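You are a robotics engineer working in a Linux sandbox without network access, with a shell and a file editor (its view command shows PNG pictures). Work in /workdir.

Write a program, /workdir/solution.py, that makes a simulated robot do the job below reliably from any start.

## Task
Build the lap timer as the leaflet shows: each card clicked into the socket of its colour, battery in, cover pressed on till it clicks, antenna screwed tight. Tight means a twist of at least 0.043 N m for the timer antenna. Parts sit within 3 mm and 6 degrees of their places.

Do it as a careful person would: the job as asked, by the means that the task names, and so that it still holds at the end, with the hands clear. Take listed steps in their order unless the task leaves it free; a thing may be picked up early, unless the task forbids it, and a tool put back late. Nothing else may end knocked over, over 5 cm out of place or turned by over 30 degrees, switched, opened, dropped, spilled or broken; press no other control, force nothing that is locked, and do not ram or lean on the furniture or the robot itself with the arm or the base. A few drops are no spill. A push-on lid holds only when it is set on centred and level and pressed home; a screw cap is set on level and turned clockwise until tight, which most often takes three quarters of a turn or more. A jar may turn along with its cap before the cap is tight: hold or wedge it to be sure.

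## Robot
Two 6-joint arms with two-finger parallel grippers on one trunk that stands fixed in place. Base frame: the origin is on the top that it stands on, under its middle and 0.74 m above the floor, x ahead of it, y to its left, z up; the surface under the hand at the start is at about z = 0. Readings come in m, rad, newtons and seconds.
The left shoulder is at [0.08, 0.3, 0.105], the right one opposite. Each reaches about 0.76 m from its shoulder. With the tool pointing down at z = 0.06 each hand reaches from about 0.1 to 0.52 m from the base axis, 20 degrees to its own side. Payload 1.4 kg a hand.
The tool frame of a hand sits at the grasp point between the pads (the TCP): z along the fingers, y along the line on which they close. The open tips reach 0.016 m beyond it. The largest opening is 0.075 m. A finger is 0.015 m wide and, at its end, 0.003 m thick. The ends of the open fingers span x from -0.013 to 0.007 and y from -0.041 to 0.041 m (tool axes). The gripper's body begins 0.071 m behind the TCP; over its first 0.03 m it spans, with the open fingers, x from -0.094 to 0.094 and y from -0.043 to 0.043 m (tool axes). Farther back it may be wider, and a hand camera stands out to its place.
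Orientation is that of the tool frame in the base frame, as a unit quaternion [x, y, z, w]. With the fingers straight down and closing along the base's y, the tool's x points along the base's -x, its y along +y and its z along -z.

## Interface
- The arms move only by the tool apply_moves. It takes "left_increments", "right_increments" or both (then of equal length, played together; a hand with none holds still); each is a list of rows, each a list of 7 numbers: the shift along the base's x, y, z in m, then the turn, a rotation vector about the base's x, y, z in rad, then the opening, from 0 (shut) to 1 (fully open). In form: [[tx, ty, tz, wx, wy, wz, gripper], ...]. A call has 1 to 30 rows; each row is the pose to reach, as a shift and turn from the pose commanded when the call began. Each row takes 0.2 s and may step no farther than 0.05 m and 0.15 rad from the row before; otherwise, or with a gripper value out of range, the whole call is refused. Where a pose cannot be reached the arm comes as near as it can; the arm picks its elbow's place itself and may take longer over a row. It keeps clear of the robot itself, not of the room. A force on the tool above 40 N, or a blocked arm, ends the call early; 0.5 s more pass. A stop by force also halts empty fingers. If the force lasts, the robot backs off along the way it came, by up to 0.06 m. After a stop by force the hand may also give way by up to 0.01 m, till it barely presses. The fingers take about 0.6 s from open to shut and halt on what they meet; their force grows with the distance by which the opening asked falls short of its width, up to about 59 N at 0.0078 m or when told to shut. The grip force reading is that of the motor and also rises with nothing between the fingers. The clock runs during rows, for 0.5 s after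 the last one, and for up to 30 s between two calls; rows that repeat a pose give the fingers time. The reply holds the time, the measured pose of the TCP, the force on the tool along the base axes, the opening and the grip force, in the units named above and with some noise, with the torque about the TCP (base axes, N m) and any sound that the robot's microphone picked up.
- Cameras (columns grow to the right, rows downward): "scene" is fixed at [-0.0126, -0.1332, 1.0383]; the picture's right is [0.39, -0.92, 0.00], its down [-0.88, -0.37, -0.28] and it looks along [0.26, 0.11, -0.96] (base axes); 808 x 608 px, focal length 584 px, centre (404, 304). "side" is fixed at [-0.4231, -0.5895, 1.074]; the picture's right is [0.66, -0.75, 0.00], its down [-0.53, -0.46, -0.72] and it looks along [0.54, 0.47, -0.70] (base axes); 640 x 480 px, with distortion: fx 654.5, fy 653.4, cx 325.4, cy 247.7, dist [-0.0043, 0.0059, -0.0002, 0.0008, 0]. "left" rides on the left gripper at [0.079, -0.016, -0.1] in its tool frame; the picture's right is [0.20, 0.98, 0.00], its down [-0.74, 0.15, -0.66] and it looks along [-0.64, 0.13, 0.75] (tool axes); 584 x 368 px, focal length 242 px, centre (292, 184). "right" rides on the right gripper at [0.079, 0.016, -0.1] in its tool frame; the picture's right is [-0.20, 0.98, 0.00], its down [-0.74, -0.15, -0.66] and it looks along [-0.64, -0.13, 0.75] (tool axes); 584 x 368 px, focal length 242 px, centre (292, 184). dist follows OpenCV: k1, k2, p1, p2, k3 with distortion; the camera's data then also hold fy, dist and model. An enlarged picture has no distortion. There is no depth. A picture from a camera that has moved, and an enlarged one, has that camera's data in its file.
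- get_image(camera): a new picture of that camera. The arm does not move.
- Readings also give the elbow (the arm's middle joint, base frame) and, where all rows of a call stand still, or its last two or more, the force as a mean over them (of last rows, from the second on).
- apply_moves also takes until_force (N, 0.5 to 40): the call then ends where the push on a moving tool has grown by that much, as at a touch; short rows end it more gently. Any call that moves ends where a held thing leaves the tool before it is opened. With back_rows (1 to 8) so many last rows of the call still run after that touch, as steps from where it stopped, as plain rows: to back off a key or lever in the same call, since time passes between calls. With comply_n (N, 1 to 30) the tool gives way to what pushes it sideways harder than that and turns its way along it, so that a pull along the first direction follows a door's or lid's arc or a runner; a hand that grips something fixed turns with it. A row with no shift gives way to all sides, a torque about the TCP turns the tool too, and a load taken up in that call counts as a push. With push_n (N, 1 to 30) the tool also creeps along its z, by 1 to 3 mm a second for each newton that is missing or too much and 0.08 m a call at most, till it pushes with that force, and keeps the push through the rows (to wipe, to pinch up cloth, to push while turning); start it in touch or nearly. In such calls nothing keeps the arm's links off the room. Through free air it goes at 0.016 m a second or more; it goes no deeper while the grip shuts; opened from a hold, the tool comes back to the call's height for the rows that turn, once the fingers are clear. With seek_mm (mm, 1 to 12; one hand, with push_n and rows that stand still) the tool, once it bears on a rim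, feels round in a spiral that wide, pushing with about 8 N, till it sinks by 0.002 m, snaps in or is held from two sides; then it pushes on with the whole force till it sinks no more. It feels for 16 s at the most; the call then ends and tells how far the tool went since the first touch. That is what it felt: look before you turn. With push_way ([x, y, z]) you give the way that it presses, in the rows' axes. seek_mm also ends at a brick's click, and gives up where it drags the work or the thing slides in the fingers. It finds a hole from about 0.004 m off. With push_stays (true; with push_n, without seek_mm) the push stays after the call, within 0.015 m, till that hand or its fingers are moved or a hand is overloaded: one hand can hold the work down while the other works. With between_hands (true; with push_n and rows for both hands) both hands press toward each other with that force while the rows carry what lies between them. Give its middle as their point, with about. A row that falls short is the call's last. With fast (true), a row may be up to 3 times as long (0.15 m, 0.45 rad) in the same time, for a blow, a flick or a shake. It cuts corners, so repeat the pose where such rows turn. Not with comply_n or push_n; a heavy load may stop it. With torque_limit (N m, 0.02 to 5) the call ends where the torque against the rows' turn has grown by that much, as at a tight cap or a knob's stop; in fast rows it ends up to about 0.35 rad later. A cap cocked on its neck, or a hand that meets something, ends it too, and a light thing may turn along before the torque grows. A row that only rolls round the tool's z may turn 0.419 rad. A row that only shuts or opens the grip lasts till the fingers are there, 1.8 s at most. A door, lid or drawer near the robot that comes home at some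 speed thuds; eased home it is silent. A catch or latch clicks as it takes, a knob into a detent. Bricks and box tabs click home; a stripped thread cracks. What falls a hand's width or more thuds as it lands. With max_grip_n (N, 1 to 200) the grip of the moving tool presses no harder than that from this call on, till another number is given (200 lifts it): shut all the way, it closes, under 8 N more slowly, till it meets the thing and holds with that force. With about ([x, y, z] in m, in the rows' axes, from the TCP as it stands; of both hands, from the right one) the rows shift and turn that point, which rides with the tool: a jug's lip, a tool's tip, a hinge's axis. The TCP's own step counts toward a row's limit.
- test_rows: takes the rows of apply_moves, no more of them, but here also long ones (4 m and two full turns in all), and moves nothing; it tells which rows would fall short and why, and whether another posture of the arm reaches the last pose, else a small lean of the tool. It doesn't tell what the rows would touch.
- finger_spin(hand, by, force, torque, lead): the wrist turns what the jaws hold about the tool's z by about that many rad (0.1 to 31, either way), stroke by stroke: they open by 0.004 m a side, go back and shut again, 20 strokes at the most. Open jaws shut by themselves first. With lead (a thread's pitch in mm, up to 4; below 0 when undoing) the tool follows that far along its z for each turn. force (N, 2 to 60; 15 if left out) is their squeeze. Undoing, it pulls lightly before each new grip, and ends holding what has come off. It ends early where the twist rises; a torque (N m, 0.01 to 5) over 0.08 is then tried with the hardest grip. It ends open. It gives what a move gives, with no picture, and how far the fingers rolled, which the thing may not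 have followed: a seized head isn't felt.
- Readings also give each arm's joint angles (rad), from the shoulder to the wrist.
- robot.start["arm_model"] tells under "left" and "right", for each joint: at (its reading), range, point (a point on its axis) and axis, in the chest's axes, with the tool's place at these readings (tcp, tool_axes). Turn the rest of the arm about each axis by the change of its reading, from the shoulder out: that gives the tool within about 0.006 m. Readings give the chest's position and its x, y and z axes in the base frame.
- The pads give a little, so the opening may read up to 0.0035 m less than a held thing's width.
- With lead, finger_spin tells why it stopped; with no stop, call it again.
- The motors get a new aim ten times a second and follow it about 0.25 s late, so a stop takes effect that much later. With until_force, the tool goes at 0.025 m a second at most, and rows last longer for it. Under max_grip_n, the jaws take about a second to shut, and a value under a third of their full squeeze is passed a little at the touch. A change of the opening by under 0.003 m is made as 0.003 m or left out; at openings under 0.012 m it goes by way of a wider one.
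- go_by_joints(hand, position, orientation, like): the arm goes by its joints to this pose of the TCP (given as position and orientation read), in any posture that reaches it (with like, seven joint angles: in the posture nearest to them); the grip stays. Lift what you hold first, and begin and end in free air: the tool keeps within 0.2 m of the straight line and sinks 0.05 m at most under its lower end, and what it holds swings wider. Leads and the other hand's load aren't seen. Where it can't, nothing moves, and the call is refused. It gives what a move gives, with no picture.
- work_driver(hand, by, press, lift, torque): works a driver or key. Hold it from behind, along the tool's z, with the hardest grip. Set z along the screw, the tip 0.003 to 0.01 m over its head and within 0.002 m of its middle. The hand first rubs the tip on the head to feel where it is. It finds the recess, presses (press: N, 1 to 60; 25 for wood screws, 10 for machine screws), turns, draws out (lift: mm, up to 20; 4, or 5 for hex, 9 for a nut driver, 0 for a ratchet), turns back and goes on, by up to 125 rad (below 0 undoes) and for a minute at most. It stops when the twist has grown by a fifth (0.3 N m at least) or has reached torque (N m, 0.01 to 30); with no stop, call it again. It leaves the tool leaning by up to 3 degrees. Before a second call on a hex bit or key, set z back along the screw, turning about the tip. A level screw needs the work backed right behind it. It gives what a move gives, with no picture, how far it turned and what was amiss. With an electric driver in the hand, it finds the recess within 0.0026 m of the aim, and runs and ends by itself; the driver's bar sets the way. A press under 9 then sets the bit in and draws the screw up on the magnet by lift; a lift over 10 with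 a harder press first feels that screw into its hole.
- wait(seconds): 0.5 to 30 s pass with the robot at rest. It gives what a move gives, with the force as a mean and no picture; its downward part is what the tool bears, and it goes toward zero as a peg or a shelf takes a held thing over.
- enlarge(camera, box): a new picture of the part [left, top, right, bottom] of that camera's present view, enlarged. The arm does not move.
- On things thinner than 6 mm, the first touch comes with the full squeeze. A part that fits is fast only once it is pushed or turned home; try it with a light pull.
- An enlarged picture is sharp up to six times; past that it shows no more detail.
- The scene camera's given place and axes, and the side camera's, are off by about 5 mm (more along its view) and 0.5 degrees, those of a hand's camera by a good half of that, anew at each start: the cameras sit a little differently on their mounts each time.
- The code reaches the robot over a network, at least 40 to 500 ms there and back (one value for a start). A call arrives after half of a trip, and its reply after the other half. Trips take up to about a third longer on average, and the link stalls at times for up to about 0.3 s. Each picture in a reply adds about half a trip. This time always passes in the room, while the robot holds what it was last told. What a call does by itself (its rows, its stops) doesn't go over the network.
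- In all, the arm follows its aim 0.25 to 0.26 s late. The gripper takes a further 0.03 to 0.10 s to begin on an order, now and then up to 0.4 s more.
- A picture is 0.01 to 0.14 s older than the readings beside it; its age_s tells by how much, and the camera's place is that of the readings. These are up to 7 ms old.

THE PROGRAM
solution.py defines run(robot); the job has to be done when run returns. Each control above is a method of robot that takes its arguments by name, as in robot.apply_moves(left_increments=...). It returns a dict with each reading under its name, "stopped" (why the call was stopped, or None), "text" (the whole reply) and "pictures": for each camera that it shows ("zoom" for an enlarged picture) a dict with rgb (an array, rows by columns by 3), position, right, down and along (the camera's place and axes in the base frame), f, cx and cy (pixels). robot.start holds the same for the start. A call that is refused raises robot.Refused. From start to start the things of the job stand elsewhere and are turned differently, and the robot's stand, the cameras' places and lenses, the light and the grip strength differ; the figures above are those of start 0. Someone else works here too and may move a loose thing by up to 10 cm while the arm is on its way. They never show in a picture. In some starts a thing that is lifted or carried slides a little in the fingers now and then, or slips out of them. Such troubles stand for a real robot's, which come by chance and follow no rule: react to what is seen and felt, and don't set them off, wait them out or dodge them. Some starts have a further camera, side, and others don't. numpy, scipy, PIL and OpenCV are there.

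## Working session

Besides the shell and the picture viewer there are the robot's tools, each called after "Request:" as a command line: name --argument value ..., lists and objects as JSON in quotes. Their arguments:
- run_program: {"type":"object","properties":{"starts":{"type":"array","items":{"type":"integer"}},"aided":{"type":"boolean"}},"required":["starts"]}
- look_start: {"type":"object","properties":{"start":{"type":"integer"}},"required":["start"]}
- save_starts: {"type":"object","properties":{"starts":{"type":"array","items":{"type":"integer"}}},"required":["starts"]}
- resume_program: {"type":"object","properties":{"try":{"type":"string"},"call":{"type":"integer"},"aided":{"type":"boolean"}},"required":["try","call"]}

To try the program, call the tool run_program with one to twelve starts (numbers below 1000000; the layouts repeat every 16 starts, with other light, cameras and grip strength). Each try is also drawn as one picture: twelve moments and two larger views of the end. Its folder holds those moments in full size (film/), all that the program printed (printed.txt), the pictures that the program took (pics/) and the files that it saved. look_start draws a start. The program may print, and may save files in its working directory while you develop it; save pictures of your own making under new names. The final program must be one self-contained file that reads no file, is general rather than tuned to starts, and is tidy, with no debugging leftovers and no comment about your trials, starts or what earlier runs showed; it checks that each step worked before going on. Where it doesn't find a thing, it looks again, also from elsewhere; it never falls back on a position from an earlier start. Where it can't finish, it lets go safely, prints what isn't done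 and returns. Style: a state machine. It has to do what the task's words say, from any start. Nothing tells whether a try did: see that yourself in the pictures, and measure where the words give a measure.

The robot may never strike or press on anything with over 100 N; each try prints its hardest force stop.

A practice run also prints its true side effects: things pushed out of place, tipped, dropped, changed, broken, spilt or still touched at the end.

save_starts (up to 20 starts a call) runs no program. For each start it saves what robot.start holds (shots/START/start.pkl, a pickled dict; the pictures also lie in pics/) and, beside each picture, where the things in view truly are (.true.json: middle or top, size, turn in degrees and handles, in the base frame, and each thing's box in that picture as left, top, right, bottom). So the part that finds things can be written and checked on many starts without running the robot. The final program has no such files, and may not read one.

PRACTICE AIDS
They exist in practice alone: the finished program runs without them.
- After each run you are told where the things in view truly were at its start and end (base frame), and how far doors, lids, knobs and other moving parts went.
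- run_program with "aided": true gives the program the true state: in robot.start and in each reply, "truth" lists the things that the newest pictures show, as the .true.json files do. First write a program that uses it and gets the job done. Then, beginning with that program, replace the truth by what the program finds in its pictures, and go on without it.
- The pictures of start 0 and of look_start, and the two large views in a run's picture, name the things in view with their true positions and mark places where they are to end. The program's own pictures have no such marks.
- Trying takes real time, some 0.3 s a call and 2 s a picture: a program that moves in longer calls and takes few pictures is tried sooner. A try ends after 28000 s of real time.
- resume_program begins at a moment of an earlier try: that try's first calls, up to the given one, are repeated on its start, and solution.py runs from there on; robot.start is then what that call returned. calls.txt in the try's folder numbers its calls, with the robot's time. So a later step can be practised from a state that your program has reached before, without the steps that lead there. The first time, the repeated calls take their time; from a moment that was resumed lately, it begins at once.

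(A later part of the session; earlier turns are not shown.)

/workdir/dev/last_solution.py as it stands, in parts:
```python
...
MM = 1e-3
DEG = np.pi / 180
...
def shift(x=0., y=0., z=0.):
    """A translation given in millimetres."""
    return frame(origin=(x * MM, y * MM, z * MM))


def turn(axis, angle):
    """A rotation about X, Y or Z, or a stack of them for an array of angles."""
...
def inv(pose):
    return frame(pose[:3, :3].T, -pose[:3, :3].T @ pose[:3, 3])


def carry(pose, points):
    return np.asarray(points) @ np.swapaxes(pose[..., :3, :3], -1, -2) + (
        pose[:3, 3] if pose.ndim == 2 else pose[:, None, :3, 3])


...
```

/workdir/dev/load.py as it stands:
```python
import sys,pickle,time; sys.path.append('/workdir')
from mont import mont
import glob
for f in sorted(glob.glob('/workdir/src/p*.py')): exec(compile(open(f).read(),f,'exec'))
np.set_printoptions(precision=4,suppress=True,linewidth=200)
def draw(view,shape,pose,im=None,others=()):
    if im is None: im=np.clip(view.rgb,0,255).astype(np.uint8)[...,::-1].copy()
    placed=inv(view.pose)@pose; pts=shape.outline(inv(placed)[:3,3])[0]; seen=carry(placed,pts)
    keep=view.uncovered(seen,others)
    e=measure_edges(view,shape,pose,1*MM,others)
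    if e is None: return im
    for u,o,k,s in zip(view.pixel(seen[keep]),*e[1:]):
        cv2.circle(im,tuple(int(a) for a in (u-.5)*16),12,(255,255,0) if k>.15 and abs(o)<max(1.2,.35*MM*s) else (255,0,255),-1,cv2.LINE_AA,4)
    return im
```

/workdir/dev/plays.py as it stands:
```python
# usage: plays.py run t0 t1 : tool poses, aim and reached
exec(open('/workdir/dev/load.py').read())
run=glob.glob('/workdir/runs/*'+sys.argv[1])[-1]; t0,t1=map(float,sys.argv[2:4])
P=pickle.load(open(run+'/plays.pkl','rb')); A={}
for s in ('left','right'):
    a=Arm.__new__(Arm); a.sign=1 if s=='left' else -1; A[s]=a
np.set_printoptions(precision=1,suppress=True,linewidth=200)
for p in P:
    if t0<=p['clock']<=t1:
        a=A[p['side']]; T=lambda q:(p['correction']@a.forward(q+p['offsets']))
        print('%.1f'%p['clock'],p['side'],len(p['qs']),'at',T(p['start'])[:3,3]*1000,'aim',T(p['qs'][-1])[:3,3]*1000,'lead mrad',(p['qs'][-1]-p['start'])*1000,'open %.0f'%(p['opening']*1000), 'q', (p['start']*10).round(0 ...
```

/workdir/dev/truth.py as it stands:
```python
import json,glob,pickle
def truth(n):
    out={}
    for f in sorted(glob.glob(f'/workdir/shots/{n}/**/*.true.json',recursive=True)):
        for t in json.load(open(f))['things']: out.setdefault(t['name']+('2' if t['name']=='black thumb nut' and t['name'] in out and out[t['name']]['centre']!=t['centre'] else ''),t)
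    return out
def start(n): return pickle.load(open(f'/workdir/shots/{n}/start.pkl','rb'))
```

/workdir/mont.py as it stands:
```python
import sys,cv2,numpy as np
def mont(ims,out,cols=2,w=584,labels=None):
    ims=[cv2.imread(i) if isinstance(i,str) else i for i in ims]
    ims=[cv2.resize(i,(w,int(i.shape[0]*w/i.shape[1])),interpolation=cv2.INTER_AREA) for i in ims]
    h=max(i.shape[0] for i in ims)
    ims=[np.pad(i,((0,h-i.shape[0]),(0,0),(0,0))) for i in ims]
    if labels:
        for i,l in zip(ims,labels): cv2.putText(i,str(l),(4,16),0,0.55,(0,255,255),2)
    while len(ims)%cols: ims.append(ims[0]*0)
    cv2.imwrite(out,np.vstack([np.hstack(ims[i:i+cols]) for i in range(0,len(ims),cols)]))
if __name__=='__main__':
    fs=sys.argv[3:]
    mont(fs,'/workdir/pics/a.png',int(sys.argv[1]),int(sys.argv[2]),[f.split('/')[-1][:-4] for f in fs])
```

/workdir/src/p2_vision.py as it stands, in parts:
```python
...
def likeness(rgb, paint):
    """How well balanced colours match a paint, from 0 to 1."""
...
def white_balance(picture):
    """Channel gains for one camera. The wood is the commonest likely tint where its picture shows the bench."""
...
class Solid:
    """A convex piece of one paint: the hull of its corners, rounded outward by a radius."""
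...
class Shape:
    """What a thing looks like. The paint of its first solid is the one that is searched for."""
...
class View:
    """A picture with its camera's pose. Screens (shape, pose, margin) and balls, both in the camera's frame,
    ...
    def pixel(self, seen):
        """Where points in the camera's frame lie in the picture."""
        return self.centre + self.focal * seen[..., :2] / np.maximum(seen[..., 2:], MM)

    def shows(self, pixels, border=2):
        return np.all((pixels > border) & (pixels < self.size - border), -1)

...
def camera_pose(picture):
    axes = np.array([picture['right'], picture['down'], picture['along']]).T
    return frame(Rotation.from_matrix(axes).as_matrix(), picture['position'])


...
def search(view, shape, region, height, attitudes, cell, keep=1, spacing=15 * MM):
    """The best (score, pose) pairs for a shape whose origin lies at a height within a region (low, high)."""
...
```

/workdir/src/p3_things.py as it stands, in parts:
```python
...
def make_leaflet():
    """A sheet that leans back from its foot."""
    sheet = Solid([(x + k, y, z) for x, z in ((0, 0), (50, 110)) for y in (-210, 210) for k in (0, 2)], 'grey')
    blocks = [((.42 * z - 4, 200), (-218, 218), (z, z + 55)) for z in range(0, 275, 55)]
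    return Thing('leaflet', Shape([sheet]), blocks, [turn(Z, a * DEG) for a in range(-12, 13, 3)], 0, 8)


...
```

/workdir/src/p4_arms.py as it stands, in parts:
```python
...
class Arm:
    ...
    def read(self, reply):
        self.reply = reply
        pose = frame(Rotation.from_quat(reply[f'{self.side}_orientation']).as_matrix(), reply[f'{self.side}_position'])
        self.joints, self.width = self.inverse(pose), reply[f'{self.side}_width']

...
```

```bash
cd /workdir && sed -n 280,295p runs/020_start12/log.txt | cut -c1-200; python3 dev/plays.py 020_start12 800 822 | cut -c1-170
```

```text
      fit#138 [140] timer q 0.63 n 70 moved [-0.3  0.3 -0.2  0.1 -0.   0. ] at [297.5 146.7   1.8] 0.2s
      fit#139 [137, 138, 140] cover q 0.93 n 292 moved [ 0.5 -0.5 -1.   0.2  0.  -0.1] at [297.7 137.8  36. ] 0.3s
   check 0.9299363057324841 [ 0.5 -0.5 -1.   0.2  0.  -0.1]
CHOOSE cover call=424 t=789 real=799
APPROACH antenna call=428 t=804 real=808
    grip plan left score 9.9 direct True open 0.031 tilt 0 [0.428 0.277 0.081]
      fit#140 [142] antenna q 0.82 n 104 moved [-0.  -1.2  1.3  4.3  1.4  4.2] at [425.5 275.3  46.3] 1.2s
    grip plan left score 9.6 direct True open 0.031 tilt 4 [0.429 0.274 0.081]
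GRASP antenna call=430 t=810 real=818
  !! Blocked('the left hand is blocked')
RECOVER antenna call=442 t=826 real=828
FIND antenna call=443 t=828 real=829
      fit#141 [144] antenna q 0.21 n 27 moved [-6.3  0.7 -4.9 -2.4  1.4  0. ] at [ 312.2 -416.1   40.1] 0.6s
      fit#142 [145] antenna q 0.29 n 36 moved [-2.4  1.2 -2.8 -6.3 -2.1  0.3] at [ 338.6 -485.3   42.2] 1.1s
      fit#143 [146] antenna q 0.23 n 30 moved [ 0.7  2.  -1.   0.6 -2.2 -1.2] at [ 361.3 -404.3   44. ] 0.9s
      fit#144 [147] antenna q 0.09 n 12 moved [-1.3  0.5 -1.1  0.4  0.9 -0.2] at [ 354.  -449.2   43.9] 1.2s
804.3 left 13 at [202.  448.6 228.9] aim [427.5 276.8 121. ] lead mrad [ 755.2  917.1 -422.4  155.7   -2.7 1809.4] open 31 q [-0.8 -0.6  1.9  1.2  1.6 -0. ]
809.6 left 2 at [428.1 274.5 117.6] aim [429.9 273.5 106.9] lead mrad [ 39.9  47.2 -33.8  24.8  79.5  16.3] open 31 q [-0.   0.3  1.5  1.4  1.6  1.8]
814.5 left 4 at [428.8 273.9 108. ] aim [427.5 274.   79.5] lead mrad [   1.     1.9  110.1 -109.7    1.4    0.9] open 31 q [0.  0.4 1.4 1.4 1.6 1.8]
816.2 left 1 at [428.5 274.2  82.3] aim [427.6 274.1  79.2] lead mrad [ 0.5  0.9 10.9 -8.   0.7  0.9] open 31 q [0.  0.4 1.6 1.3 1.6 1.8]
817.2 left 1 at [427.8 273.8  79.1] aim [429.1 273.9  80. ] lead mrad [ -0.2  10.3 -18.   13.4   0.2  -0.1] open 31 q [0.  0.4 1.6 1.3 1.6 1.8]
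818.2 left 1 at [427.3 274.8  79.4] aim [430.6 272.6  84. ] lead mrad [  5.7   2.6 -21.7   8.9  -0.2  -0.2] open 31 q [0.  0.4 1.6 1.3 1.6 1.8]
819.3 left 1 at [429.3 273.4  83.4] aim [427.3 275.1  78.6] lead mrad [ -4.8   0.2  18.5 -12.7  -0.3  -6.9] open 31 q [0.  0.4 1.5 1.3 1.6 1.8]
820.3 left 1 at [429.5 274.8  82.3] aim [426.  273.6  78.1] lead mrad [ 6.6  0.7 14.5 -1.1  6.4  6.7] open 31 q [0.  0.4 1.6 1.3 1.6 1.8]
821.3 left 1 at [426.6 273.6  78.6] aim [429.7 274.1  83.2] lead mrad [ -5.9   0.2 -16.9   5.   -8.8  -8.3] open 31 q [0.  0.4 1.6 1.3 1.6 1.8]
```

```bash
cd /workdir && awk '/^APPROACH green/{f=1} f' runs/020_start0/log.txt | grep -v "stops so far: [0-9]*, the hardest at [0-9]* N'\] None" | cut -c1-200 | head -48; grep "holder" runs/020_start0/log.txt | head -3 | cut -c1-200;  grep "green card q" runs/020_start0/log.txt | head -3 | cut -c1-200; python3 -c "
exec(open('dev/truth.py').read())
for k,v in truth(0).items(): print(k,v['centre'],v.get('size'),v.get('yaw'),v.get('tilt'))"
```

```text
APPROACH green card call=194 t=298 real=334
    grip plan left score 4.7 direct False open 0.048 tilt 12 [0.344 0.167 0.018]
      fit#72 [73] green card q 0.98 n 153 moved [ 0.1 -0.5 -0.8  0.2 -0.2 -2.9] at [345.7 164.2   4.7] 0.0s
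    grip plan left score 4.7 direct False open 0.048 tilt 12 [0.344 0.167 0.018]
GRASP green card call=196 t=301 real=338
  !! Blocked('the left hand is blocked')
RECOVER green card call=208 t=312 real=345
FIND green card call=209 t=314 real=346
      fit#73 [75] green card q 0.83 n 129 moved [ 1.4 -2.  -6.5 -0.3  0.7 -3.1] at [347.6 165.9  -1. ] 1.0s
APPROACH green card call=212 t=316 real=351
    grip plan left score 4.2 direct False open 0.048 tilt 24 [0.342 0.167 0.019]
      fit#74 [76] green card q 0.97 n 151 moved [ 0.3 -0.6 -0.6  0.1 -0.2 -2.7] at [345.8 164.4   4.9] 0.0s
    grip plan left score 4.2 direct False open 0.048 tilt 24 [0.342 0.167 0.019]
GRASP green card call=214 t=321 real=354
    grip left 0 -> 0.0336 25.6
      fit#75 [77] green card q 0.97 n 130 moved [ 0.3 -0.   0.7 -0.2  0.2  0. ] at [343.4 165.6  44.9] 0.1s
LAY_DOWN green card call=221 t=330 real=361
      fit#76 [78] green card q 0.96 n 129 moved [-0.   0.2  0.1 -0.2 -0.1  0.1] at [141.5 100.8  45.8] 0.0s
    grip left 0.0484 -> 0.0486 0.1
APPROACH green card call=229 t=342 real=369
    grip plan right score 9.9 direct True open 0.044 tilt 0 [0.145 0.102 0.017]
      fit#77 [79] green card q 0.27 n 36 moved [ 0.6 -0.8 -0.9 -2.   0.4 -1.9] at [154.   99.    4.6] 1.1s
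      fit#78 [79] green card q 0.25 n 39 moved [14.2 -2.1 -0.3 -0.3  0.4 -0.3] at [153.7  99.3   5.2] 1.1s
FIND green card call=232 t=352 real=378
      fit#79 [81] green card q 0.92 n 144 moved [ 0.8 -0.4 -1.7 -1.9  0.2 -3.6] at [189.8  95.6   3.8] 0.1s
APPROACH green card call=235 t=359 real=384
    grip plan right score 9.9 direct True open 0.044 tilt 0 [0.195 0.095 0.017]
      fit#80 [82] green card q 0.99 n 154 moved [ 0.7 -0.3 -1.   0.1 -0.  -3.2] at [189.2  94.9   4.5] 0.0s
    grip plan right score 9.9 direct True open 0.044 tilt 0 [0.195 0.095 0.018]
GRASP green card call=237 t=365 real=389
    grip right 0 -> 0.0102 26.4
  !! Trouble('the right hand missed the green card')
RECOVER green card call=245 t=376 real=394
    grip right 0.0262 -> 0.0262 0.0
FIND green card call=247 t=378 real=395
      fit#81 [84] green card q 0.15 n 23 moved [ 1.4 -0.7  1.9 -3.2  0.2 -3.6] at [192.7 108.4   7.4] 1.2s
      fit#82 [85] green card q 0.19 n 30 moved [-0.6  0.6 -2.3 -1.4 -0.1 -1. ] at [313.4 153.6   3.2] 1.2s
      fit#83 [86] green card q 0.26 n 41 moved [ 0.8 11.8 -8.9  1.7 -2.3  0.2] at [298.2 171.8  -3.4] 1.4s
      fit#84 [87] green card q 0.13 n 20 moved [-1.5 -1.  -1.7  0.3 -0.1 -0.2] at [312.5  60.    3.8] 2.2s
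      fit#85 [88] green card q 0.24 n 32 moved [-10.3  -0.1   7.6   0.7   1.2  -0.2] at [275.3 151.1  13.1] 1.1s
      fit#86 [90] green card q 0.29 n 46 moved [-0.   0.3 -1.1  0.4 -0.7  2.6] at [197.2 104.2   4.4] 0.6s
      fit#87 [91] green card q 0.21 n 32 moved [-1.9  0.5 -3.3 -2.  -3.9  9.1] at [313.3 164.    2.2] 3.2s
      fit#88 [92] green card q 0.27 n 42 moved [  0.2  -0.2  -0.2  -0.6  -0.  -11.9] at [194.1 100.8   5.3] 0.8s
      fit#89 [93] green card q 0.26 n 40 moved [-0.9 -0.4 -1.2  0.1  0.3 -0.3] at [295.4 164.1   4.3] 0.6s
      fit#90 [94] green card q 0.16 n 25 moved [ 3.8 -2.6  5.4  0.8  0.7  0.3] at [318.8  63.4  10.9] 0.6s
      fit#91 [96] green card q 0.19 n 30 moved [-13.7  -0.1  -7.3   0.9  -0.4  -3.2] at [192.1  93.3  -1.8] 0.8s
      fit#92 [97] green card q 0.19 n 30 moved [-0.6  0.6 -2.3 -1.4 -0.1 -1.2] at [313.4 153.6   3.2] 0.9s
      fit#93 [98] green card q 0.26 n 40 moved [ 0.7 11.  -8.3  1.9 -2.2  0.2] at [298.  171.7  -2.8] 0.7s
      fit#9 [8] holder q 0.88 n 88 moved [ 2.5 -2.  -8.4 -0.   0.1 -0.4] at [407.  135.   -8.4] 0.1s
  things [('timer', [287, 139, 2, -90]), ('holder', [404, 133, 0, 90]), ('red card', [474, 141, 5, 73]), ('yellow card', [315, -67, 6, -165]), ('green card', [345, 164, 5, 102]), ('blue card', [408, 2
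      fit#12 [11] green card q 0.81 n 127 moved [ 1.4 -2.  -6.5 -0.3  0.7 -3.1] at [347.5 165.9  -1. ] 2.0s
      fit#72 [73] green card q 0.98 n 153 moved [ 0.1 -0.5 -0.8  0.2 -0.2 -2.9] at [345.7 164.2   4.7] 0.0s
      fit#73 [75] green card q 0.83 n 129 moved [ 1.4 -2.  -6.5 -0.3  0.7 -3.1] at [347.6 165.9  -1. ] 1.0s
timer battery [0.121, -0.086, 0.011] [0.046, 0.024, 0.022] -23.0 0
red receiver card [0.483, 0.148, 0.006] [0.011, 0.03, 0.034] 73.0 90
yellow receiver card [0.321, -0.065, 0.006] [0.011, 0.03, 0.034] -164.0 90
green receiver card [0.352, 0.17, 0.006] [0.011, 0.03, 0.034] -78.0 90
blue receiver card [0.416, 0.297, 0.006] [0.011, 0.03, 0.034] -104.0 90
white controller card [0.258, -0.033, 0.006] [0.011, 0.037, 0.034] -81.0 90
timer cover [0.426, -0.189, 0.019] [0.198, 0.054, 0.037] 151.0 0
timer antenna [0.412, 0.232, 0.045] [0.017, 0.016, 0.082] -90.0 0
black thumb nut [0.325, -0.306, 0.11] [0.021, 0.02, 0.012] -90.0 0
propeller guard [0.325, -0.388, 0.111] [0.182, 0.137, 0.022] -90.0 0
spinner nut [0.325, -0.388, 0.086] [0.016, 0.016, 0.021] -90.0 0
broken red propeller [0.334, -0.382, 0.071] [0.104, 0.015, 0.009] -145.0 0
black thumb nut2 [0.325, -0.47, 0.11] [0.021, 0.02, 0.012] -90.0 0
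card holder [0.412, 0.136, 0.007] [0.224, 0.052, 0.013] -90.0 0
lap timer leaflet [0.628, 0.122, 0.133] [0.42, 0.193, 0.265] -91.0 0
thrust rig leaflet [0.624, -0.52, 0.133] [0.42, 0.193, 0.265] -90.0 0
```

```bash
cd /workdir && python3 dev/plays.py 020_start0 300 326 | cut -c1-150; python3 dev/plays.py 020_start0 364 378 | cut -c1-150; python3 dev/show.py 020_start0 72 74 80 v83
```

```text
301.4 left 2 at [342.2 170.2  58.9] aim [341.4 166.4  42.7] lead mrad [ 17.   26.5  33.7 -50.3  13.2  20.4] open 48 q [0.4 0.2 1.8 0.9 1.7 0.6]
303.1 left 4 at [343.2 167.   46.2] aim [342.1 169.3  15.4] lead mrad [   1.2   45.7   71.8 -101.7   13.3   14.2] open 48 q [0.4 0.2 1.9 0.9 1.7 0.6]
304.5 left 1 at [345.4 168.6  22.4] aim [340.1 168.6  11.5] lead mrad [  0.5  19.3  22.1 -19.  -14.6 -10.4] open 48 q [0.4 0.3 1.9 0.8 1.7 0.6]
305.2 left 1 at [346.7 168.8  22.4] aim [336.9 167.    8.3] lead mrad [  6.7  26.5  26.1 -12.2 -19.4   7.8] open 48 q [0.4 0.3 1.9 0.8 1.7 0.6]
306.0 left 1 at [348.8 168.2  21.7] aim [334.6 168.7   8.3] lead mrad [  0.8  25.3  24.9   9.8 -29.2   1.6] open 48 q [0.4 0.3 1.9 0.8 1.7 0.6]
306.8 left 1 at [348.7 169.5  21.3] aim [333.2 168.3   8.3] lead mrad [  6.2  24.5  24.3  13.7 -29.5   7.3] open 48 q [0.4 0.3 1.9 0.8 1.7 0.6]
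307.7 left 1 at [347.3 169.6  21.2] aim [335.1 169.    8.3] lead mrad [  1.2  24.6  23.9   1.2 -31.7  -7.6] open 48 q [0.4 0.3 1.9 0.8 1.7 0.6]
308.5 left 1 at [347.4 169.9  21.1] aim [335.  168.2   8.3] lead mrad [  4.8  24.4  23.6   0.5 -31.6  -9. ] open 48 q [0.4 0.3 1.9 0.8 1.7 0.6]
309.3 left 1 at [347.4 169.5  21.1] aim [334.1 168.6   8.3] lead mrad [  0.7  26.7  20.6  10.4 -33.2  10.5] open 48 q [0.4 0.3 1.9 0.8 1.7 0.6]
310.0 left 1 at [347.  169.3  20.9] aim [335.4 168.3   8.3] lead mrad [  0.3  24.6  22.9   1.2 -31.5   8. ] open 48 q [0.4 0.3 1.9 0.8 1.7 0.6]
310.8 left 1 at [347.1 169.4  21. ] aim [335.7 168.2   8.3] lead mrad [  0.2  24.5  23.1   0.4 -31.5  10.4] open 48 q [0.4 0.3 1.9 0.8 1.7 0.6]
311.6 left 1 at [347.4 169.7  21. ] aim [334.8 169.4   8.3] lead mrad [  0.4  25.6  21.7   6.2 -32.6  -7.5] open 48 q [0.4 0.3 1.9 0.8 1.7 0.6]
312.3 left 4 at [347.2 169.5  20.9] aim [348.4 168.4  55.1] lead mrad [ -0.  -45.2 -86.4 120.8  -1.8  -1.8] open 48 q [0.4 0.3 1.9 0.8 1.7 0.6]
313.7 left 10 at [346.5 169.7  49.7] aim [189.6 444.9 229.8] lead mrad [-1204.1  -825.4    38.3   292.3  -150.4  -602.7] open 48 q [0.4 0.2 1.9 0.9 1.
316.3 left 10 at [188.9 448.9 231.5] aim [341.9 167.   58.9] lead mrad [1285.3  665.3  129.7 -442.4  260.7  647.7] open 48 q [-0.8 -0.6  1.9  1.2  1.6
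321.1 left 3 at [337.7 169.9  63. ] aim [339.  167.1  39.1] lead mrad [ 14.   67.   22.3 -52.2  16.6  16.8] open 48 q [0.5 0.  2.  0.7 1.8 0.6]
323.2 left 3 at [338.5 168.8  42.9] aim [338.9 168.9  12.6] lead mrad [   1.2   61.3   59.7 -105.3    1.8    1.6] open 48 q [0.5 0.1 2.1 0.7 1.8 0.6]
324.4 left 1 at [339.8 169.5  17.8] aim [341.1 166.1  19.3] lead mrad [  7.  -14.   14.2 -25.4   0.5   6.8] open 48 q [0.5 0.1 2.1 0.6 1.8 0.6]
325.3 left 1 at [339.3 168.1  18. ] aim [344.5 164.1  18.7] lead mrad [  0.7   9.7 -11.2 -14.6  -6.6  -6.3] open 48 q [0.5 0.1 2.1 0.6 1.8 0.6]
365.0 right 3 at [196.5  86.4  59.7] aim [189.8  94.8  36. ] lead mrad [ 17.3  49.5  15.4 -47.9 -14.3  20.4] open 44 q [1.1 0.7 1.2 1.3 1.6 1.1]
367.1 right 3 at [192.4  87.2  39. ] aim [189.3  94.3   9.6] lead mrad [  9.9  37.5  56.  -98.6 -10.6  16.8] open 44 q [1.1 0.7 1.2 1.2 1.6 1.1]
368.4 right 1 at [192.3  94.9  17. ] aim [197.   93.9  18.4] lead mrad [ -7.6 -13.   13.7 -16.7   7.9 -10.3] open 44 q [1.1 0.7 1.3 1.1 1.6 1.1]
369.1 right 1 at [194.6  93.8  17. ] aim [195.5  98.   20.7] lead mrad [ -1.2  -2.  -11.2  -1.2  -7.3  10.7] open 44 q [1.1 0.7 1.3 1.1 1.6 1.1]
369.9 right 1 at [193.8  94.4  16.8] aim [197.2  97.5  20.3] lead mrad [ -5.   -1.  -13.   -0.5  -1.6   1.6] open 44 q [1.1 0.7 1.3 1.1 1.6 1.1]
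370.7 right 1 at [194.4  93.8  17.1] aim [196.9  98.9  21.4] lead mrad [ -0.9   0.1 -18.5  -0.2  -0.5   7.1] open 44 q [1.1 0.7 1.3 1.1 1.6 1.1]
371.4 right 1 at [195.8  95.4  19.4] aim [195.   94.5  16.2] lead mrad [ -4.8  -0.4  15.9 -13.1 -14.    1.8] open 44 q [1.1 0.7 1.3 1.1 1.6 1.1]
372.2 right 7 at [195.8  94.9  16.8] aim [195.   94.5  16.2] lead mrad [-1.6  0.8  2.3  0.4 -6.9  3. ] open 0 q [1.1 0.7 1.3 1.1 1.6 1.1]
375.6 right 2 at [195.8  93.4  16.7] aim [195.   94.5  16.2] lead mrad [ 0.8  5.4 -6.2  3.4 -5.   5.3] open 26 q [1.1 0.7 1.3 1.1 1.6 1.1]
376.7 right 4 at [196.3  96.9  16.9] aim [196.1  97.4  52. ] lead mrad [ -0.3 -27.1 -95.5 115.4  -1.1   0.4] open 26 q [1.1 0.7 1.3 1.1 1.6 1.1]
```

View /workdir/pics/a.png

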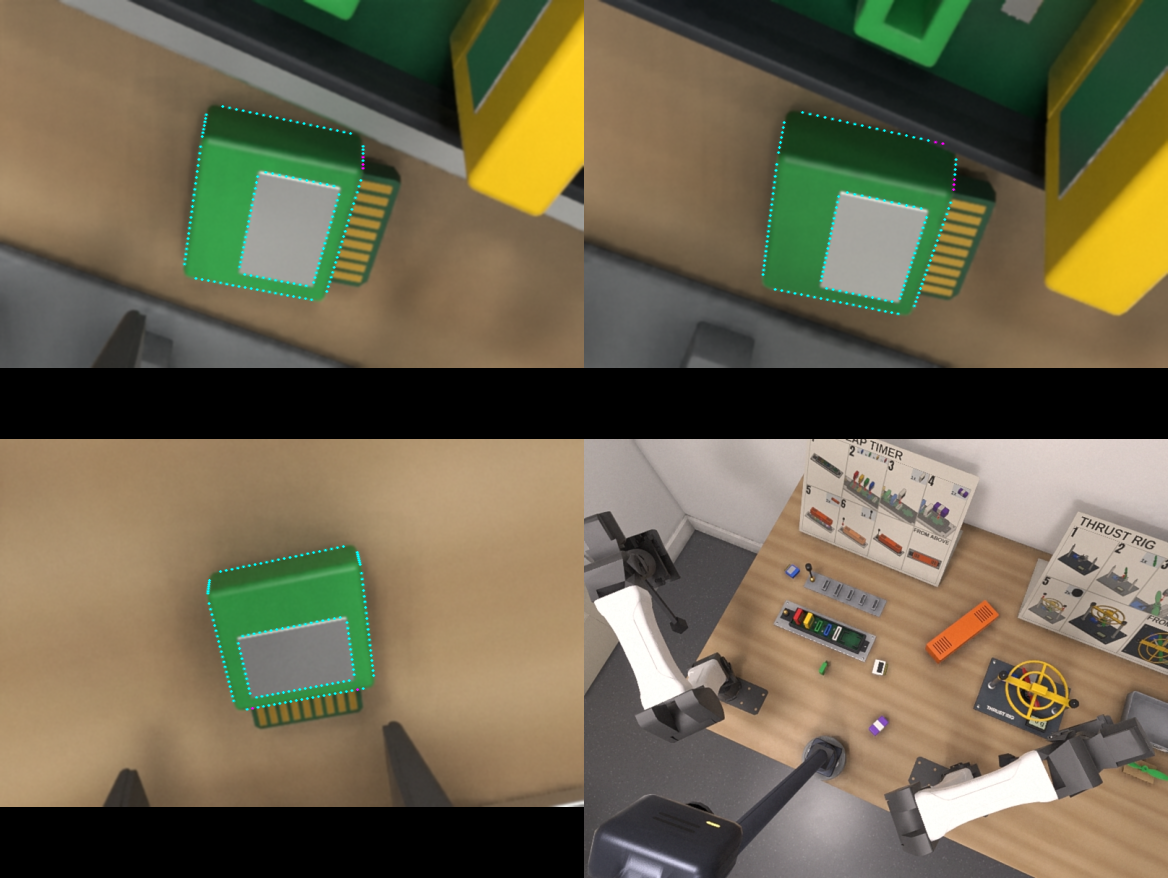

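```bash
cd /workdir && awk '/^APPROACH green/{f=1} f' runs/020_start0/log.txt | grep -v "stops so far: [0-9]*, the hardest at [0-9]* N'\] None" | cut -c1-170 | awk '!/fit#/ || /q 0.[5-9]/' | sed -n 33,60p; python3 dev/show.py 020_start3 v2 v3 2>&1 | tail -1; grep -n "things" runs/020_start3/log.txt | cut -c1-700; ls runs/020_start3 | grep "^v0" | head -12
```

```text
FIND green card call=247 t=378 real=395
  !! Trouble('the green card is not in sight')
RECOVER green card call=327 t=531 real=621
FIND green card call=327 t=531 real=621
  !! Trouble('the green card is not in sight')
RECOVER green card call=399 t=670 real=818
FIND green card call=399 t=670 real=818
  !! Trouble('the green card is not in sight')
RECOVER green card call=474 t=794 real=977
FIND green card call=474 t=794 real=977
  !! Trouble('the green card is not in sight')
RECOVER green card call=554 t=944 real=1193
FIND green card call=554 t=944 real=1193
  !! Trouble('the green card is not in sight')
RECOVER green card call=630 t=1085 real=1387
FIND green card call=630 t=1085 real=1387
      fit#481 [422] green card q 0.52 n 27 moved [ -0.7  -0.3   0.2   0.1  -0.2 -11.4] at [180.3  81.9   5.7] 0.7s
      fit#483 [423] green card q 0.50 n 27 moved [ -1.1   2.5  -2.3   0.8  -0.4 -11.4] at [178.6  78.7   3.2] 0.7s
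      fit#492 [428] green card q 0.53 n 73 moved [ -0.9  -2.2   1.2   4.1 -13.   -1.8] at [192.6 104.1   6.7] 0.6s
  !! Trouble('the green card is not in sight')
RECOVER green card call=707 t=1236 real=1593
FIND green card call=707 t=1236 real=1593
  !! Trouble('the green card is not in sight')
RECOVER green card call=786 t=1390 real=1810
FIND green card call=786 t=1390 real=1810
      fit#604 [527] green card q 0.61 n 31 moved [-4.5  2.6 -0.5  0.1  0.3  0. ] at [293.4 163.5   5. ] 0.7s
APPROACH green card call=821 t=1430 real=1890
  !! Trouble('no hand can get at the green card')
29:  things [('timer', [246, 292, 2, -90]), ('holder', [375, 302, 0, 91]), ('red card', [355, 144, 5, 87]), ('yellow card', [250, 461, 5, 6]), ('green card', [345, 221, 8, 92]), ('blue card', [41, 171, 5, -9]), ('white card', [379, 488, 6, -24]), ('battery', [144, -39, 11, 80]), ('cover', [323, 76, 18, 174]), ('antenna', [381, 392, 41, 5]), ('thrust rig', [276, -237, 100, 0]), ('leaflet', [350, 302, 0, -3]), ('leaflet', [470, -330, 0, -9])]
v001.pkl
v001.png
v002.pkl
v002.png
v003.pkl
v003.png
v004.pkl
v004.png
v005.pkl
v005.png
v006.pkl
v006.png
```

```bash
cd /workdir && python3 -c "
exec(open('dev/truth.py').read())
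for n in range(16):
    t=truth(n); print(n,[(k[:9],v['centre'][:2],v.get('yaw')) for k,v in t.items() if 'leaflet' in k or 'holder' in k or 'guard' in k])"; grep -n "other q\|leaflet q" runs/020_start3/log.txt | head -4| cut -c1-200; cp runs/020_start3/v006.png pics/a.png; python3 dev/show.py 020_start3 v6 v7
```

```text
0 [('propeller', [0.325, -0.388], -90.0), ('card hold', [0.412, 0.136], -90.0), ('lap timer', [0.628, 0.122], -91.0), ('thrust ri', [0.624, -0.52], -90.0)]
1 [('propeller', [0.225, -0.388], -90.0), ('card hold', [0.319, 0.139], -94.0), ('thrust ri', [0.524, -0.52], -90.0), ('lap timer', [0.524, 0.05], -90.0)]
2 [('card hold', [0.312, 0.236], -90.0), ('propeller', [0.225, -0.288], -90.0), ('thrust ri', [0.524, -0.42], -90.0), ('lap timer', [0.521, 0.157], -90.0)]
3 [('card hold', [0.374, 0.301], -89.0), ('propeller', [0.275, -0.238], -90.0), ('thrust ri', [0.574, -0.37], -90.0), ('lap timer', [0.574, 0.2], -90.0)]
4 [('propeller', [0.325, -0.388], -90.0), ('card hold', [0.411, 0.164], -94.0), ('lap timer', [0.579, 0.101], -85.0), ('thrust ri', [0.624, -0.52], -90.0)]
5 [('propeller', [0.225, -0.388], -90.0), ('card hold', [0.306, 0.131], -84.0), ('thrust ri', [0.524, -0.52], -90.0), ('lap timer', [0.524, 0.05], -90.0)]
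6 [('propeller', [0.325, -0.388], -90.0), ('card hold', [0.412, 0.136], -90.0), ('thrust ri', [0.624, -0.52], -90.0), ('lap timer', [0.628, 0.048], -89.0)]
7 [('card hold', [0.374, 0.301], -72.0), ('propeller', [0.275, -0.238], -90.0), ('thrust ri', [0.574, -0.37], -90.0), ('lap timer', [0.572, 0.158], -93.0)]
8 [('propeller', [0.275, -0.338], -90.0), ('card hold', [0.377, 0.179], -91.0), ('thrust ri', [0.574, -0.47], -90.0), ('lap timer', [0.574, 0.1], -90.0)]
9 [('propeller', [0.225, -0.388], -90.0), ('card hold', [0.305, 0.165], -89.0), ('thrust ri', [0.524, -0.52], -90.0), ('lap timer', [0.53, 0.057], -90.0)]
10 [('propeller', [0.225, -0.388], -90.0), ('card hold', [0.312, 0.136], -98.0), ('thrust ri', [0.524, -0.52], -90.0), ('lap timer', [0.532, 0.053], -91.0)]
11 [('propeller', [0.225, -0.388], -90.0), ('card hold', [0.312, 0.136], -90.0), ('thrust ri', [0.524, -0.52], -90.0), ('lap timer', [0.524, 0.05], -90.0)]
12 [('propeller', [0.325, -0.388], -90.0), ('card hold', [0.404, 0.175], -102.0), ('lap timer', [0.595, 0.101], -87.0), ('thrust ri', [0.624, -0.52], -90.0)]
13 [('card hold', [0.375, 0.26], -90.0), ('propeller', [0.325, -0.388], -90.0), ('lap timer', [0.622, 0.118], -86.0), ('thrust ri', [0.624, -0.52], -90.0)]
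14 [('propeller', [0.325, -0.288], -90.0), ('card hold', [0.432, 0.237], -96.0), ('thrust ri', [0.624, -0.42], -90.0), ('lap timer', [0.634, 0.15], -91.0)]
15 [('card hold', [0.33, 0.266], -94.0), ('propeller', [0.275, -0.238], -90.0), ('thrust ri', [0.574, -0.37], -90.0), ('lap timer', [0.584, 0.167], -90.0)]
8:      fit#6 [6] other q 0.00 n 0 moved [0. 0. 0. 0. 0. 0.] at [ 276. -237.  100.] 0.0s
9:      fit#7 [6] other q 0.19 n 19 moved [-1.9 -7.5 -0.   0.  -0.   1.6] at [347.2 294.6  -0. ] 0.1s
10:      fit#8 [6] other q 0.19 n 19 moved [ 2.6  1.  -0.  -0.   0.   2.6] at [ 472.2 -329.4   -0. ] 0.1s
31:      fit#27 [28, 27] other q 0.99 n 390 moved [-5.   0.5 -0.  -0.1 -0.   0. ] at [-5.   0.5 -0. ] 0.0s
```

View /workdir/runs/020_start3/v001.png

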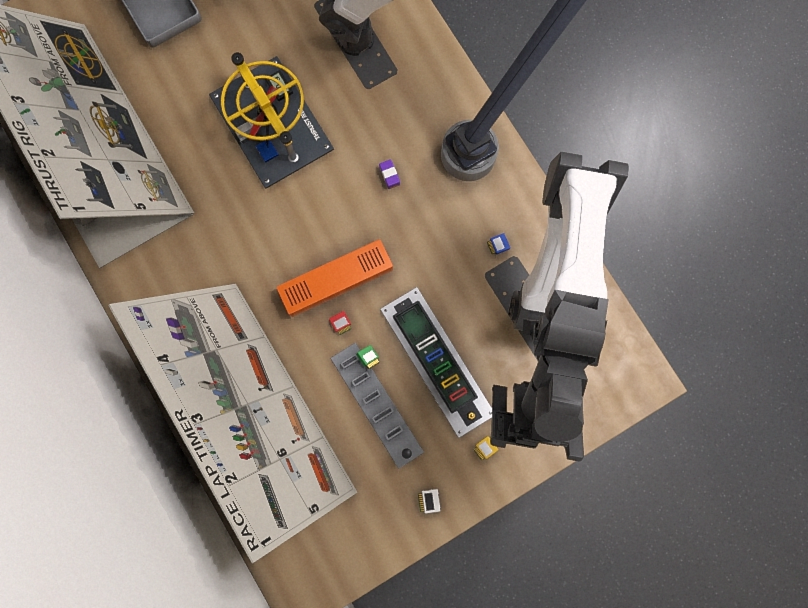

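```bash
cd /workdir/dev && cat > leaf.py <<'E'
from load import *
from truth import *
import os
def views():
    for f in sorted(glob.glob('/workdir/runs/0[12]*_start*/v001.pkl')):
        if f.split('/')[-2][:3] not in ('017','020'): continue
        v=pickle.load(open(f,'rb')); n=int(f.split('/')[-2].split('start')[1])
        yield n,View(dict(v['pic'],rgb=cv2.imread(f[:-3]+'png')[...,::-1]),v['gains'],v['pose'])
    for n in range(0,32):
        p=start(n)['pictures']['scene']; yield n,View(p,white_balance(p),camera_pose(p))
def leaflet(top,paint):
    sheet = Solid([(x + k, y, z) for x, z in ((0, 0), (.42*top, top)) for y in (-210, 210) for k in (0, 2)], paint)
    return Shape([sheet])
_l=likeness
def likeness2(rgb,paint):
    return 1-_l(rgb,'wood') if paint=='paper' else _l(rgb,paint)
import load; load.likeness=likeness2
kind=make_leaflet()
for n,v in views():
    tr={}
    for k in range(n%16,56,16): tr={**truth(k),**tr}
    T=[np.array(w['centre'][:2])-.097*np.array([np.cos((w['yaw']+90)*DEG),np.sin((w['yaw']+90)*DEG)]) for k,w in tr.items() if 'leaflet' in k]
    out=''
    for top,paint in ((110,'grey'),(240,'grey'),(240,'paper'),(120,'paper')):
        r=search(v,leaflet(top,paint),((.35,-.7),(.7,.5)),0,kind.attitudes,kind.cell,2,.35)
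        out+=' | '
        for s,p in sorted(r,key=lambda a:-a[1][1,3]):
            t=min(T,key=lambda t:np.linalg.norm(t-p[:2,3])); d=(p[:2,3]-t)*1000; out+=' %.2f(%4.0f %4.0f)'%(s,*d)
    print('%2d'%n,out,flush=True)
E
OMP_NUM_THREADS=1 timeout 550 python3 leaf.py
```

```text
11  |  0.18( -54  446) 0.38(  10    6) |  0.16( -73  448) 0.39(   7    8) |  0.14( -73  440) 0.40(   7    8) |  0.42(  10    6) 0.18(  10  224)
15  |  0.09(-113  217) 0.09( -79    2) |  0.10(-117  159) 0.10(-123  160) |  0.06(-123   20) 0.07( 219  -56) |  0.05( 223   -6) 0.06(-120  -78)
 4  |  0.37(  -5   -1) 0.29( -25   44) |  0.37( -18    3) 0.34(  -2   24) |  0.38( -18    3) 0.39(  -2   24) |  0.39(  -5    7) 0.34( -10   28)
 6  |  0.37(  17   -6) 0.26(  21   96) |  0.41(  14   -4) 0.28( -14  118) |  0.42(  14   -4) 0.32(  -6   94) |  0.39(  17   -6) 0.33(  21   32)
 0  |  0.38(  -7  -20) 0.27( -10  120) |  0.30(  -2   -6) 0.26( -70  110) |  0.30(  -2  -14) 0.28( -70  110) |  0.39(  -6  -28) 0.33(  -3   96)
10  |  0.16( -78  433) 0.38(   2   -7) |  0.11( -81  427) 0.36(  -1  -13) |  0.11( -81  427) 0.37( -17   -5) |  0.15( -86  432) 0.39(   2  -15)
12  |  0.37(   3    8) 0.28( -10   56) |  0.33(   7   -6) 0.28( -38   78) |  0.35( -33   -6) 0.32( -38   30) |  0.39(   3    8) 0.35(   5   16)
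15  |  0.35(  15   -7) 0.24(   1   82) |  0.38(  10   -9) 0.26(   4   72) |  0.39(  10   -9) 0.30(   4   68) |  0.39(  15   -7) 0.31(  17   74)
 3  |  0.42(-127   94) 0.27(   1   40) |  0.42(  48   -1) 0.37(  -0   73) |  0.42(  -0    7) 0.44(  -0   73) |  0.44(-127  108) 0.32(   9   22)
 5  |  0.36(  -6   -2) 0.23(  -6  104) |  0.38(  -1   -0) 0.12( -73  222) |  0.39(  -9   -0) 0.14( -73  138) |  0.37(  -6    6) 0.25(  -6  104)
 7  |  0.34(  18   -3) 0.20(  25  178) |  0.40(  14  -13) 0.21(  12   68) |  0.41(  -2   -5) 0.24(  12   68) |  0.36(  18   -3) 0.23(  17   74)
 9  |  0.39(   4    7) 0.28(   2  120) |  0.34(   1    1) 0.18( -65  118) |  0.35(   1   -7) 0.22( -65  118) |  0.40(   4    6) 0.35(  -6   85)
 0  |  0.32(   1  -20) 0.25(-178   16) |  0.28(  -2   -6) 0.22( -86  122) |  0.25(  -2  -14) 0.27( -62  102) |  0.30(  -7  -28) 0.30( -42  112)
 1  |  0.32(   2  -22) 0.18(  10  116) |  0.32( -51   -1) 0.17( -35   97) |  0.30( -43  -25) 0.21( -35   89) |  0.31(  -6  -30) 0.25(  10  116)
 2  |  0.30(   5  -53) 0.22(  10  116) |  0.31(  -6  -91) 0.23(   7  122) |  0.32(   2  -23) 0.29(   7  102) |  0.28(   5  -61) 0.26(  10   84)
 3  |  0.33(-127   94) 0.24( 127   56) |  0.39(  48   -1) 0.28(  48   73) |  0.33(  -0    7) 0.29(  -0   73) |  0.33(-127  100) 0.23( -72   22)
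 4  |  0.32(  -5   -9) 0.22(-178   28) |  0.29(-114  -21) 0.26(  -2   40) |  0.25( -98  -37) 0.32(  -2   40) |  0.29(   3  -73) 0.28( -50   60)
 5  |  0.34(  -6   -2) 0.18( -46  112) |  0.09( -57  348) 0.34(  -1   -0) |  0.31(  -9   -8) 0.13( -73  130) |  0.32(  -6   -2) 0.23( -30  104)
 6  |  0.35(  17   -6) 0.21(-154  -24) |  0.40(  14  -12) 0.19( -38  118) |  0.40(  22  -12) 0.27( -46  110) |  0.37(  17  -14) 0.25( -25   48)
 7  |  0.17(-126  253) 0.26(  18  -67) |  0.27(  14  -61) 0.16(  36   68) |  0.24(  -2   -5) 0.21( -36   80) |  0.25(-126  -35) 0.21( -15   82)
 8  |  0.28(   9  -32) 0.18(  -7   98) |  0.30( -45  -68) 0.16( -37   62) |  0.25(-109  -76) 0.22( -37   62) |  0.27(  -7 -104) 0.28( -15   98)
 9  |  0.36(   4    7) 0.21( -30  112) |  0.32(   1    1) 0.11( -73  118) |  0.28(   1    1) 0.18( -57  118) |  0.34(   4   -2) 0.26(  -6  117)
10  |  0.37(   2  -15) 0.13( -70  216) |  0.32(  -1  -21) 0.07( -73  210) |  0.10( -81  403) 0.30( -17   -5) |  0.14( -86  424) 0.35(  -6  -31)
11  |  0.14( -46  446) 0.32(  10   -2) |  0.32( -25   32) 0.12( 213 -232) |  0.31( -25   32) 0.12( -73  254) |  0.30(  10  -10) 0.13(  10  120)
12  |  0.30(   3    0) 0.25(-178   24) |  0.29(   7   -6) 0.22( -54   94) |  0.27( -25    2) 0.29( -54   54) |  0.29(  11  -72) 0.28( -42   56)
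13  |  0.30(   7   -7) 0.22(-178   16) |  0.31(   4   -9) 0.21( -70  154) |  0.27(   4   -9) 0.29( -62  130) |  0.29(   7  -79) 0.29( -42  120)
14  |  0.32(-140    8) 0.20(  77   76) |  0.34(   8   -2) 0.20(   2  118) |  0.35(   8    6) 0.31( -22  110) |  0.33(-148   56) 0.24(  69   76)
15  |  0.27(  15  -71) 0.19(   1   82) |  0.25(  10   -1) 0.17(  36   68) |  0.23( -38   -9) 0.23( -28   80) |  0.24(  15  -71) 0.21(  -7   82)
16  |  0.33(  17  -12) 0.23(-146  -16) |  0.31(  14    2) 0.21( -46  170) |  0.30(  14    2) 0.29( -38  122) |  0.31(  17  -20) 0.31( -25  112)
17  |  0.35(  10  -10) 0.13( -78  216) |  0.31(  14   -8) 0.10( 237 -284) |  0.12( -73  448) 0.30( -17   -0) |  0.15( -78  452) 0.33(   2  -35)
18  |  0.33(   5  -25) 0.22(   2  120) |  0.24( -48  -60) 0.16( -75  109) |  0.22(  -8   -6) 0.19( -75  101) |  0.29(   5   -9) 0.24(  10  120)
19  |  0.28(-127  160) 0.14(   1 -168) |  0.22(  -4   10) 0.04( -43  228) |  0.23(  -4   -2) 0.04( -43  220) |  0.08(  33  296) 0.27(-127  -16)
20  |  0.34(  11   11) 0.20( 117   56) |  0.40(  -1    5) 0.23( -62  130) |  0.37(  -1    5) 0.31( -62  130) |  0.30(  11    3) 0.26( -42  141)
21  |  0.34(   2    6) 0.23( -30   24) |  0.28(  14    8) 0.28(  -9   46) |  0.25( -41  -16) 0.33(  -9   46) |  0.30(  -6    6) 0.23( -46   16)
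22  |  0.35(   9  -14) 0.21(  61   64) |  0.34(   6  -28) 0.19( -78  118) |  0.34(   6  -28) 0.28( -78  118) |  0.34(   9  -14) 0.23( -42  112)
23  |  0.29(   2  -63) 0.23(  -7   54) |  0.27(   2  -36) 0.21( -45   59) |  0.25(   2  -12) 0.27( -29   51) |  0.26(   2  -79) 0.28(   9   38)
24  |  0.29(   9   -8) 0.19( -64  130) |  0.27( -37   -4) 0.21( -61  134) |  0.24(-101  -36) 0.25( -53  126) |  0.28(   1  -80) 0.27(  17  114)
25  |  0.15( -20  439) 0.34(  12   -9) |  0.12( -79  441) 0.33(   1    9) |  0.14( -71  425) 0.32(  -7   17) |  0.17( -60  429) 0.33(   4    6)
26  |  0.14( -86  361) 0.36(   2  -15) |  0.08( -81  403) 0.31(  -1  -21) |  0.12( -81  403) 0.29( -17  -13) |  0.15( -86  416) 0.34(  -6  -31)
27  |  0.34(  -6  -10) 0.16( -78  216) |  0.14( -57  424) 0.28( -49   -0) |  0.24( -65  -32) 0.15( -73  118) |  0.30(  -6  -19) 0.19(   2  117)
28  |  0.31(  11    0) 0.20(  13  152) |  0.35(   7    2) 0.20( -70  154) |  0.32( -17    6) 0.26( -62  130) |  0.30(  11    0) 0.30( -34  144)
29  |  0.29(  23  -27) 0.22(  -2  148) |  0.33(  24  -14) 0.22( -26  137) |  0.28(  -0  -46) 0.29( -18  121) |  0.30(  31  -83) 0.31( -17  116)
30  |  0.32(  -5    2) 0.20(   5  106) |  0.40(  -4   -1) 0.24( -18   77) |  0.39(  -4   -1) 0.30( -26   93) |  0.34(-156   84) 0.24(-122   24)
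31  |  0.28(   7  -87) 0.19(  -7   74) |  0.27(   2   -9) 0.18( -43   80) |  0.24(  -6  -17) 0.23( -36   72) |  0.26(   7  -87) 0.22( -15   74)
```

```bash
cd /workdir/dev && cat > leaf.py <<'E'
from load import *
from truth import *
import os
def views():
    for f in sorted(glob.glob('/workdir/runs/0[12]*_start*/v001.pkl')):
        if f.split('/')[-2][:3] not in ('017','020'): continue
        v=pickle.load(open(f,'rb')); n=int(f.split('/')[-2].split('start')[1])
        yield n,View(dict(v['pic'],rgb=cv2.imread(f[:-3]+'png')[...,::-1]),v['gains'],v['pose'])
    for n in range(0,56):
        p=start(n)['pictures']['scene']; yield n,View(p,white_balance(p),camera_pose(p))
def leaflets(view):
    wood, paper = (likeness(view.rgb, paint) for paint in ('wood', 'white'))
    feet = np.array([shift(x, y) @ turn(Z, a * DEG) for x in range(350, 640, 6) for y in range(-620, 400, 12) for a in range(-9, 10, 3)])
    def share(evidence, ys, zs, ahead=0):
        pixels = view.pixel(carry(inv(view.pose) @ feet, MM * np.array([(.42 * z - ahead, y, z) for y in ys for z in zs])))
        shown = view.shows(pixels)
        columns, rows = np.moveaxis(pixels.astype(int) * shown[..., None], -1, 0)
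        return (np.sum(evidence[rows, columns] * shown, 1) + .5) / (shown.sum(1) + 1)
    along = np.linspace(-200, 200, 15)
    scores = share(wood, along, [0], 9) * share(paper, along, [6, 12]) * share(1 - wood, along, [25, 50, 80]) ** 3 * (.5 + share(wood, (-222, 222), (0, 5,10), 0))
    out=[]
    for _ in range(3):
        k=scores.argmax(); out.append((scores[k],feet[k])); scores[np.abs(feet[:,Y,3]-feet[k,Y,3])<.42]=0
    return out
for n,v in views():
    tr={}
    for k in range(n%16,56,16): tr={**truth(k),**tr}
    T=[np.array(w['centre'][:2])-.097*np.array([np.cos((w['yaw']+90)*DEG),np.sin((w['yaw']+90)*DEG)]) for k,w in tr.items() if 'leaflet' in k]
    out=''; t0=time.time()
    for s,p in leaflets(v):
            t=min(T,key=lambda t:np.linalg.norm(t-p[:2,3])); d=(p[:2,3]-t)*1000
            if s>.05: out+=' %.2f(%4.0f %4.0f)'%(s,*d)
    print('%2d'%n,out,end=' || ',flush=True)
print(time.time()-t0)
E
OMP_NUM_THREADS=1 timeout 550 python3 leaf.py
```

```text
11  1.06(   1    2) 0.91(   1    8) || 15  0.07(  67    5) 0.06( -31 -250) ||  4  1.02( -12   -5) 0.87( -15    8) ||  6  0.94(  11   -6) 0.93(  15  -16) ||  0  1.05(  -7    0) 1.04(  -9   -4) || 10  0.97(  -1   -3) 0.91( -11   -4) || 12  1.06(   2    4) 0.97(   3    8) || 15  1.05(   7   -7) 0.97(  11 -118) ||  3  1.00(  -1    8) 0.88(   5    2) ||  5  1.10(  -5   -4) 0.96(  -5    2) ||  7  1.07(   5  -10) 0.93(  13   -3) ||  9  1.06(   1    7) 1.05(  -5    8) ||  0  0.65(  -7  -12) 0.45( -15    8) ||  1  1.02(  -5  -10) 0.74(  -5   20) ||  2  0.63(   4    3) 0.44(   1   16) ||  3  0.52(   5   -4) 0.40( -97 -202) ||  4  0.97( -12   -5) 0.43( -21   -4) ||  5  0.98(  -5    2) 0.60(   1    8) ||  6  0.93(  11   -6) 0.31(   3  -16) ||  7  0.45(  13   -3) 0.33( -91 -178) ||  8  0.80(   5 -150) 0.70(  -1  -24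) ||  9  1.06(   1    7) 0.44( 211   80) || 10  0.99(  -7  -15) 0.35( -65   32) || 11  1.04(   1    2) 0.30(  19    8) || 12  0.75(   2    4) 0.48(  -3    8) || 13  0.64(  -1  -11) 0.48(  -9   -4) || 14  0.58(   5   -4) 0.24(  87   -8) || 15  0.46(   7   -7) 0.33(  11    2) || 16  0.54(  11    0) 0.40(  15  -64) || 17  1.04(  13    2) 0.22(  43    8) || 18  0.91(  -2   -9) 0.60(   1    4) || 19  0.89(  -1 -220) || 20  0.96(  12    7) 0.24(   9  -64) || 21  0.87(   1    2) 0.40(  -5   -4) || 22  0.75(  -1  -18) 0.30( -75  -52) || 23  0.54(   1  -15) 0.48(   5    2) || 24  0.88(   5   12) 0.75(  11  -30) || 25  1.05(  13    7) 0.25(  91   44) || 26  1.04(  -1   -3) 0.47( 205   92) || 27  0.97( -11    2) 0.44(   1  -88) || 28  0.69(   8   -8) 0.45(  -9    8) || 29  0.56(  23  -11) 0.49(  21   44) || 30  0.79(  -7   -4) 0.31(  -3   -8) || 31  0.45(   1   -7) 0.40(   5   14) || 32  0.53(  -1    0) 0.28( -15  -16) || 33  1.06(   7    2) 0.54(   7    8) || 34  0.88(  10    3) 0.63(   1   16) || 35  0.61(  -1    8) 0.35(  -1    2) || 36  0.97(   6   -5) 0.22(  -3   32) || 37  1.00(   7  -10) 0.70(  -5  -16) || 38  0.76(  -7    6) 0.34( -75  -52) || 39  0.68( -11 -159) || 40  0.96(  -7   12) 0.36(  -1   42) || 41  1.00(  13   -5) 0.60(   7   20) || 42  1.02(  11   -3) 0.69(   7   20) || 43  0.98(   7    2) 0.30(  25   44) || 44  0.80(  -4    4) 0.26( -81  -16) || 45  0.58(  -1    1) 0.41( -15   56) || 46  0.68(  11    8) 0.67(  15   16) || 47  0.86(   7 -223) 0.12( 145  209) || 48  0.55(  -7  -12) 0.51(  -9  -16) || 49  0.92(  -5    2) 0.34(  19    8) || 50  0.71(  10   15) 0.63(   7    4) || 51  0.48(  -1   -4) 0.25(  -1  -10) || 52  0.67(  -6   19) 0.36(  -9    8) || 53  1.02(   7    2) 0.40(   1   -4) || 54  1.07(   5    6) 0.38(   3    8) || 55  0.48(  -5  -15) 0.41( -13    2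) || 0.765056848526001
```

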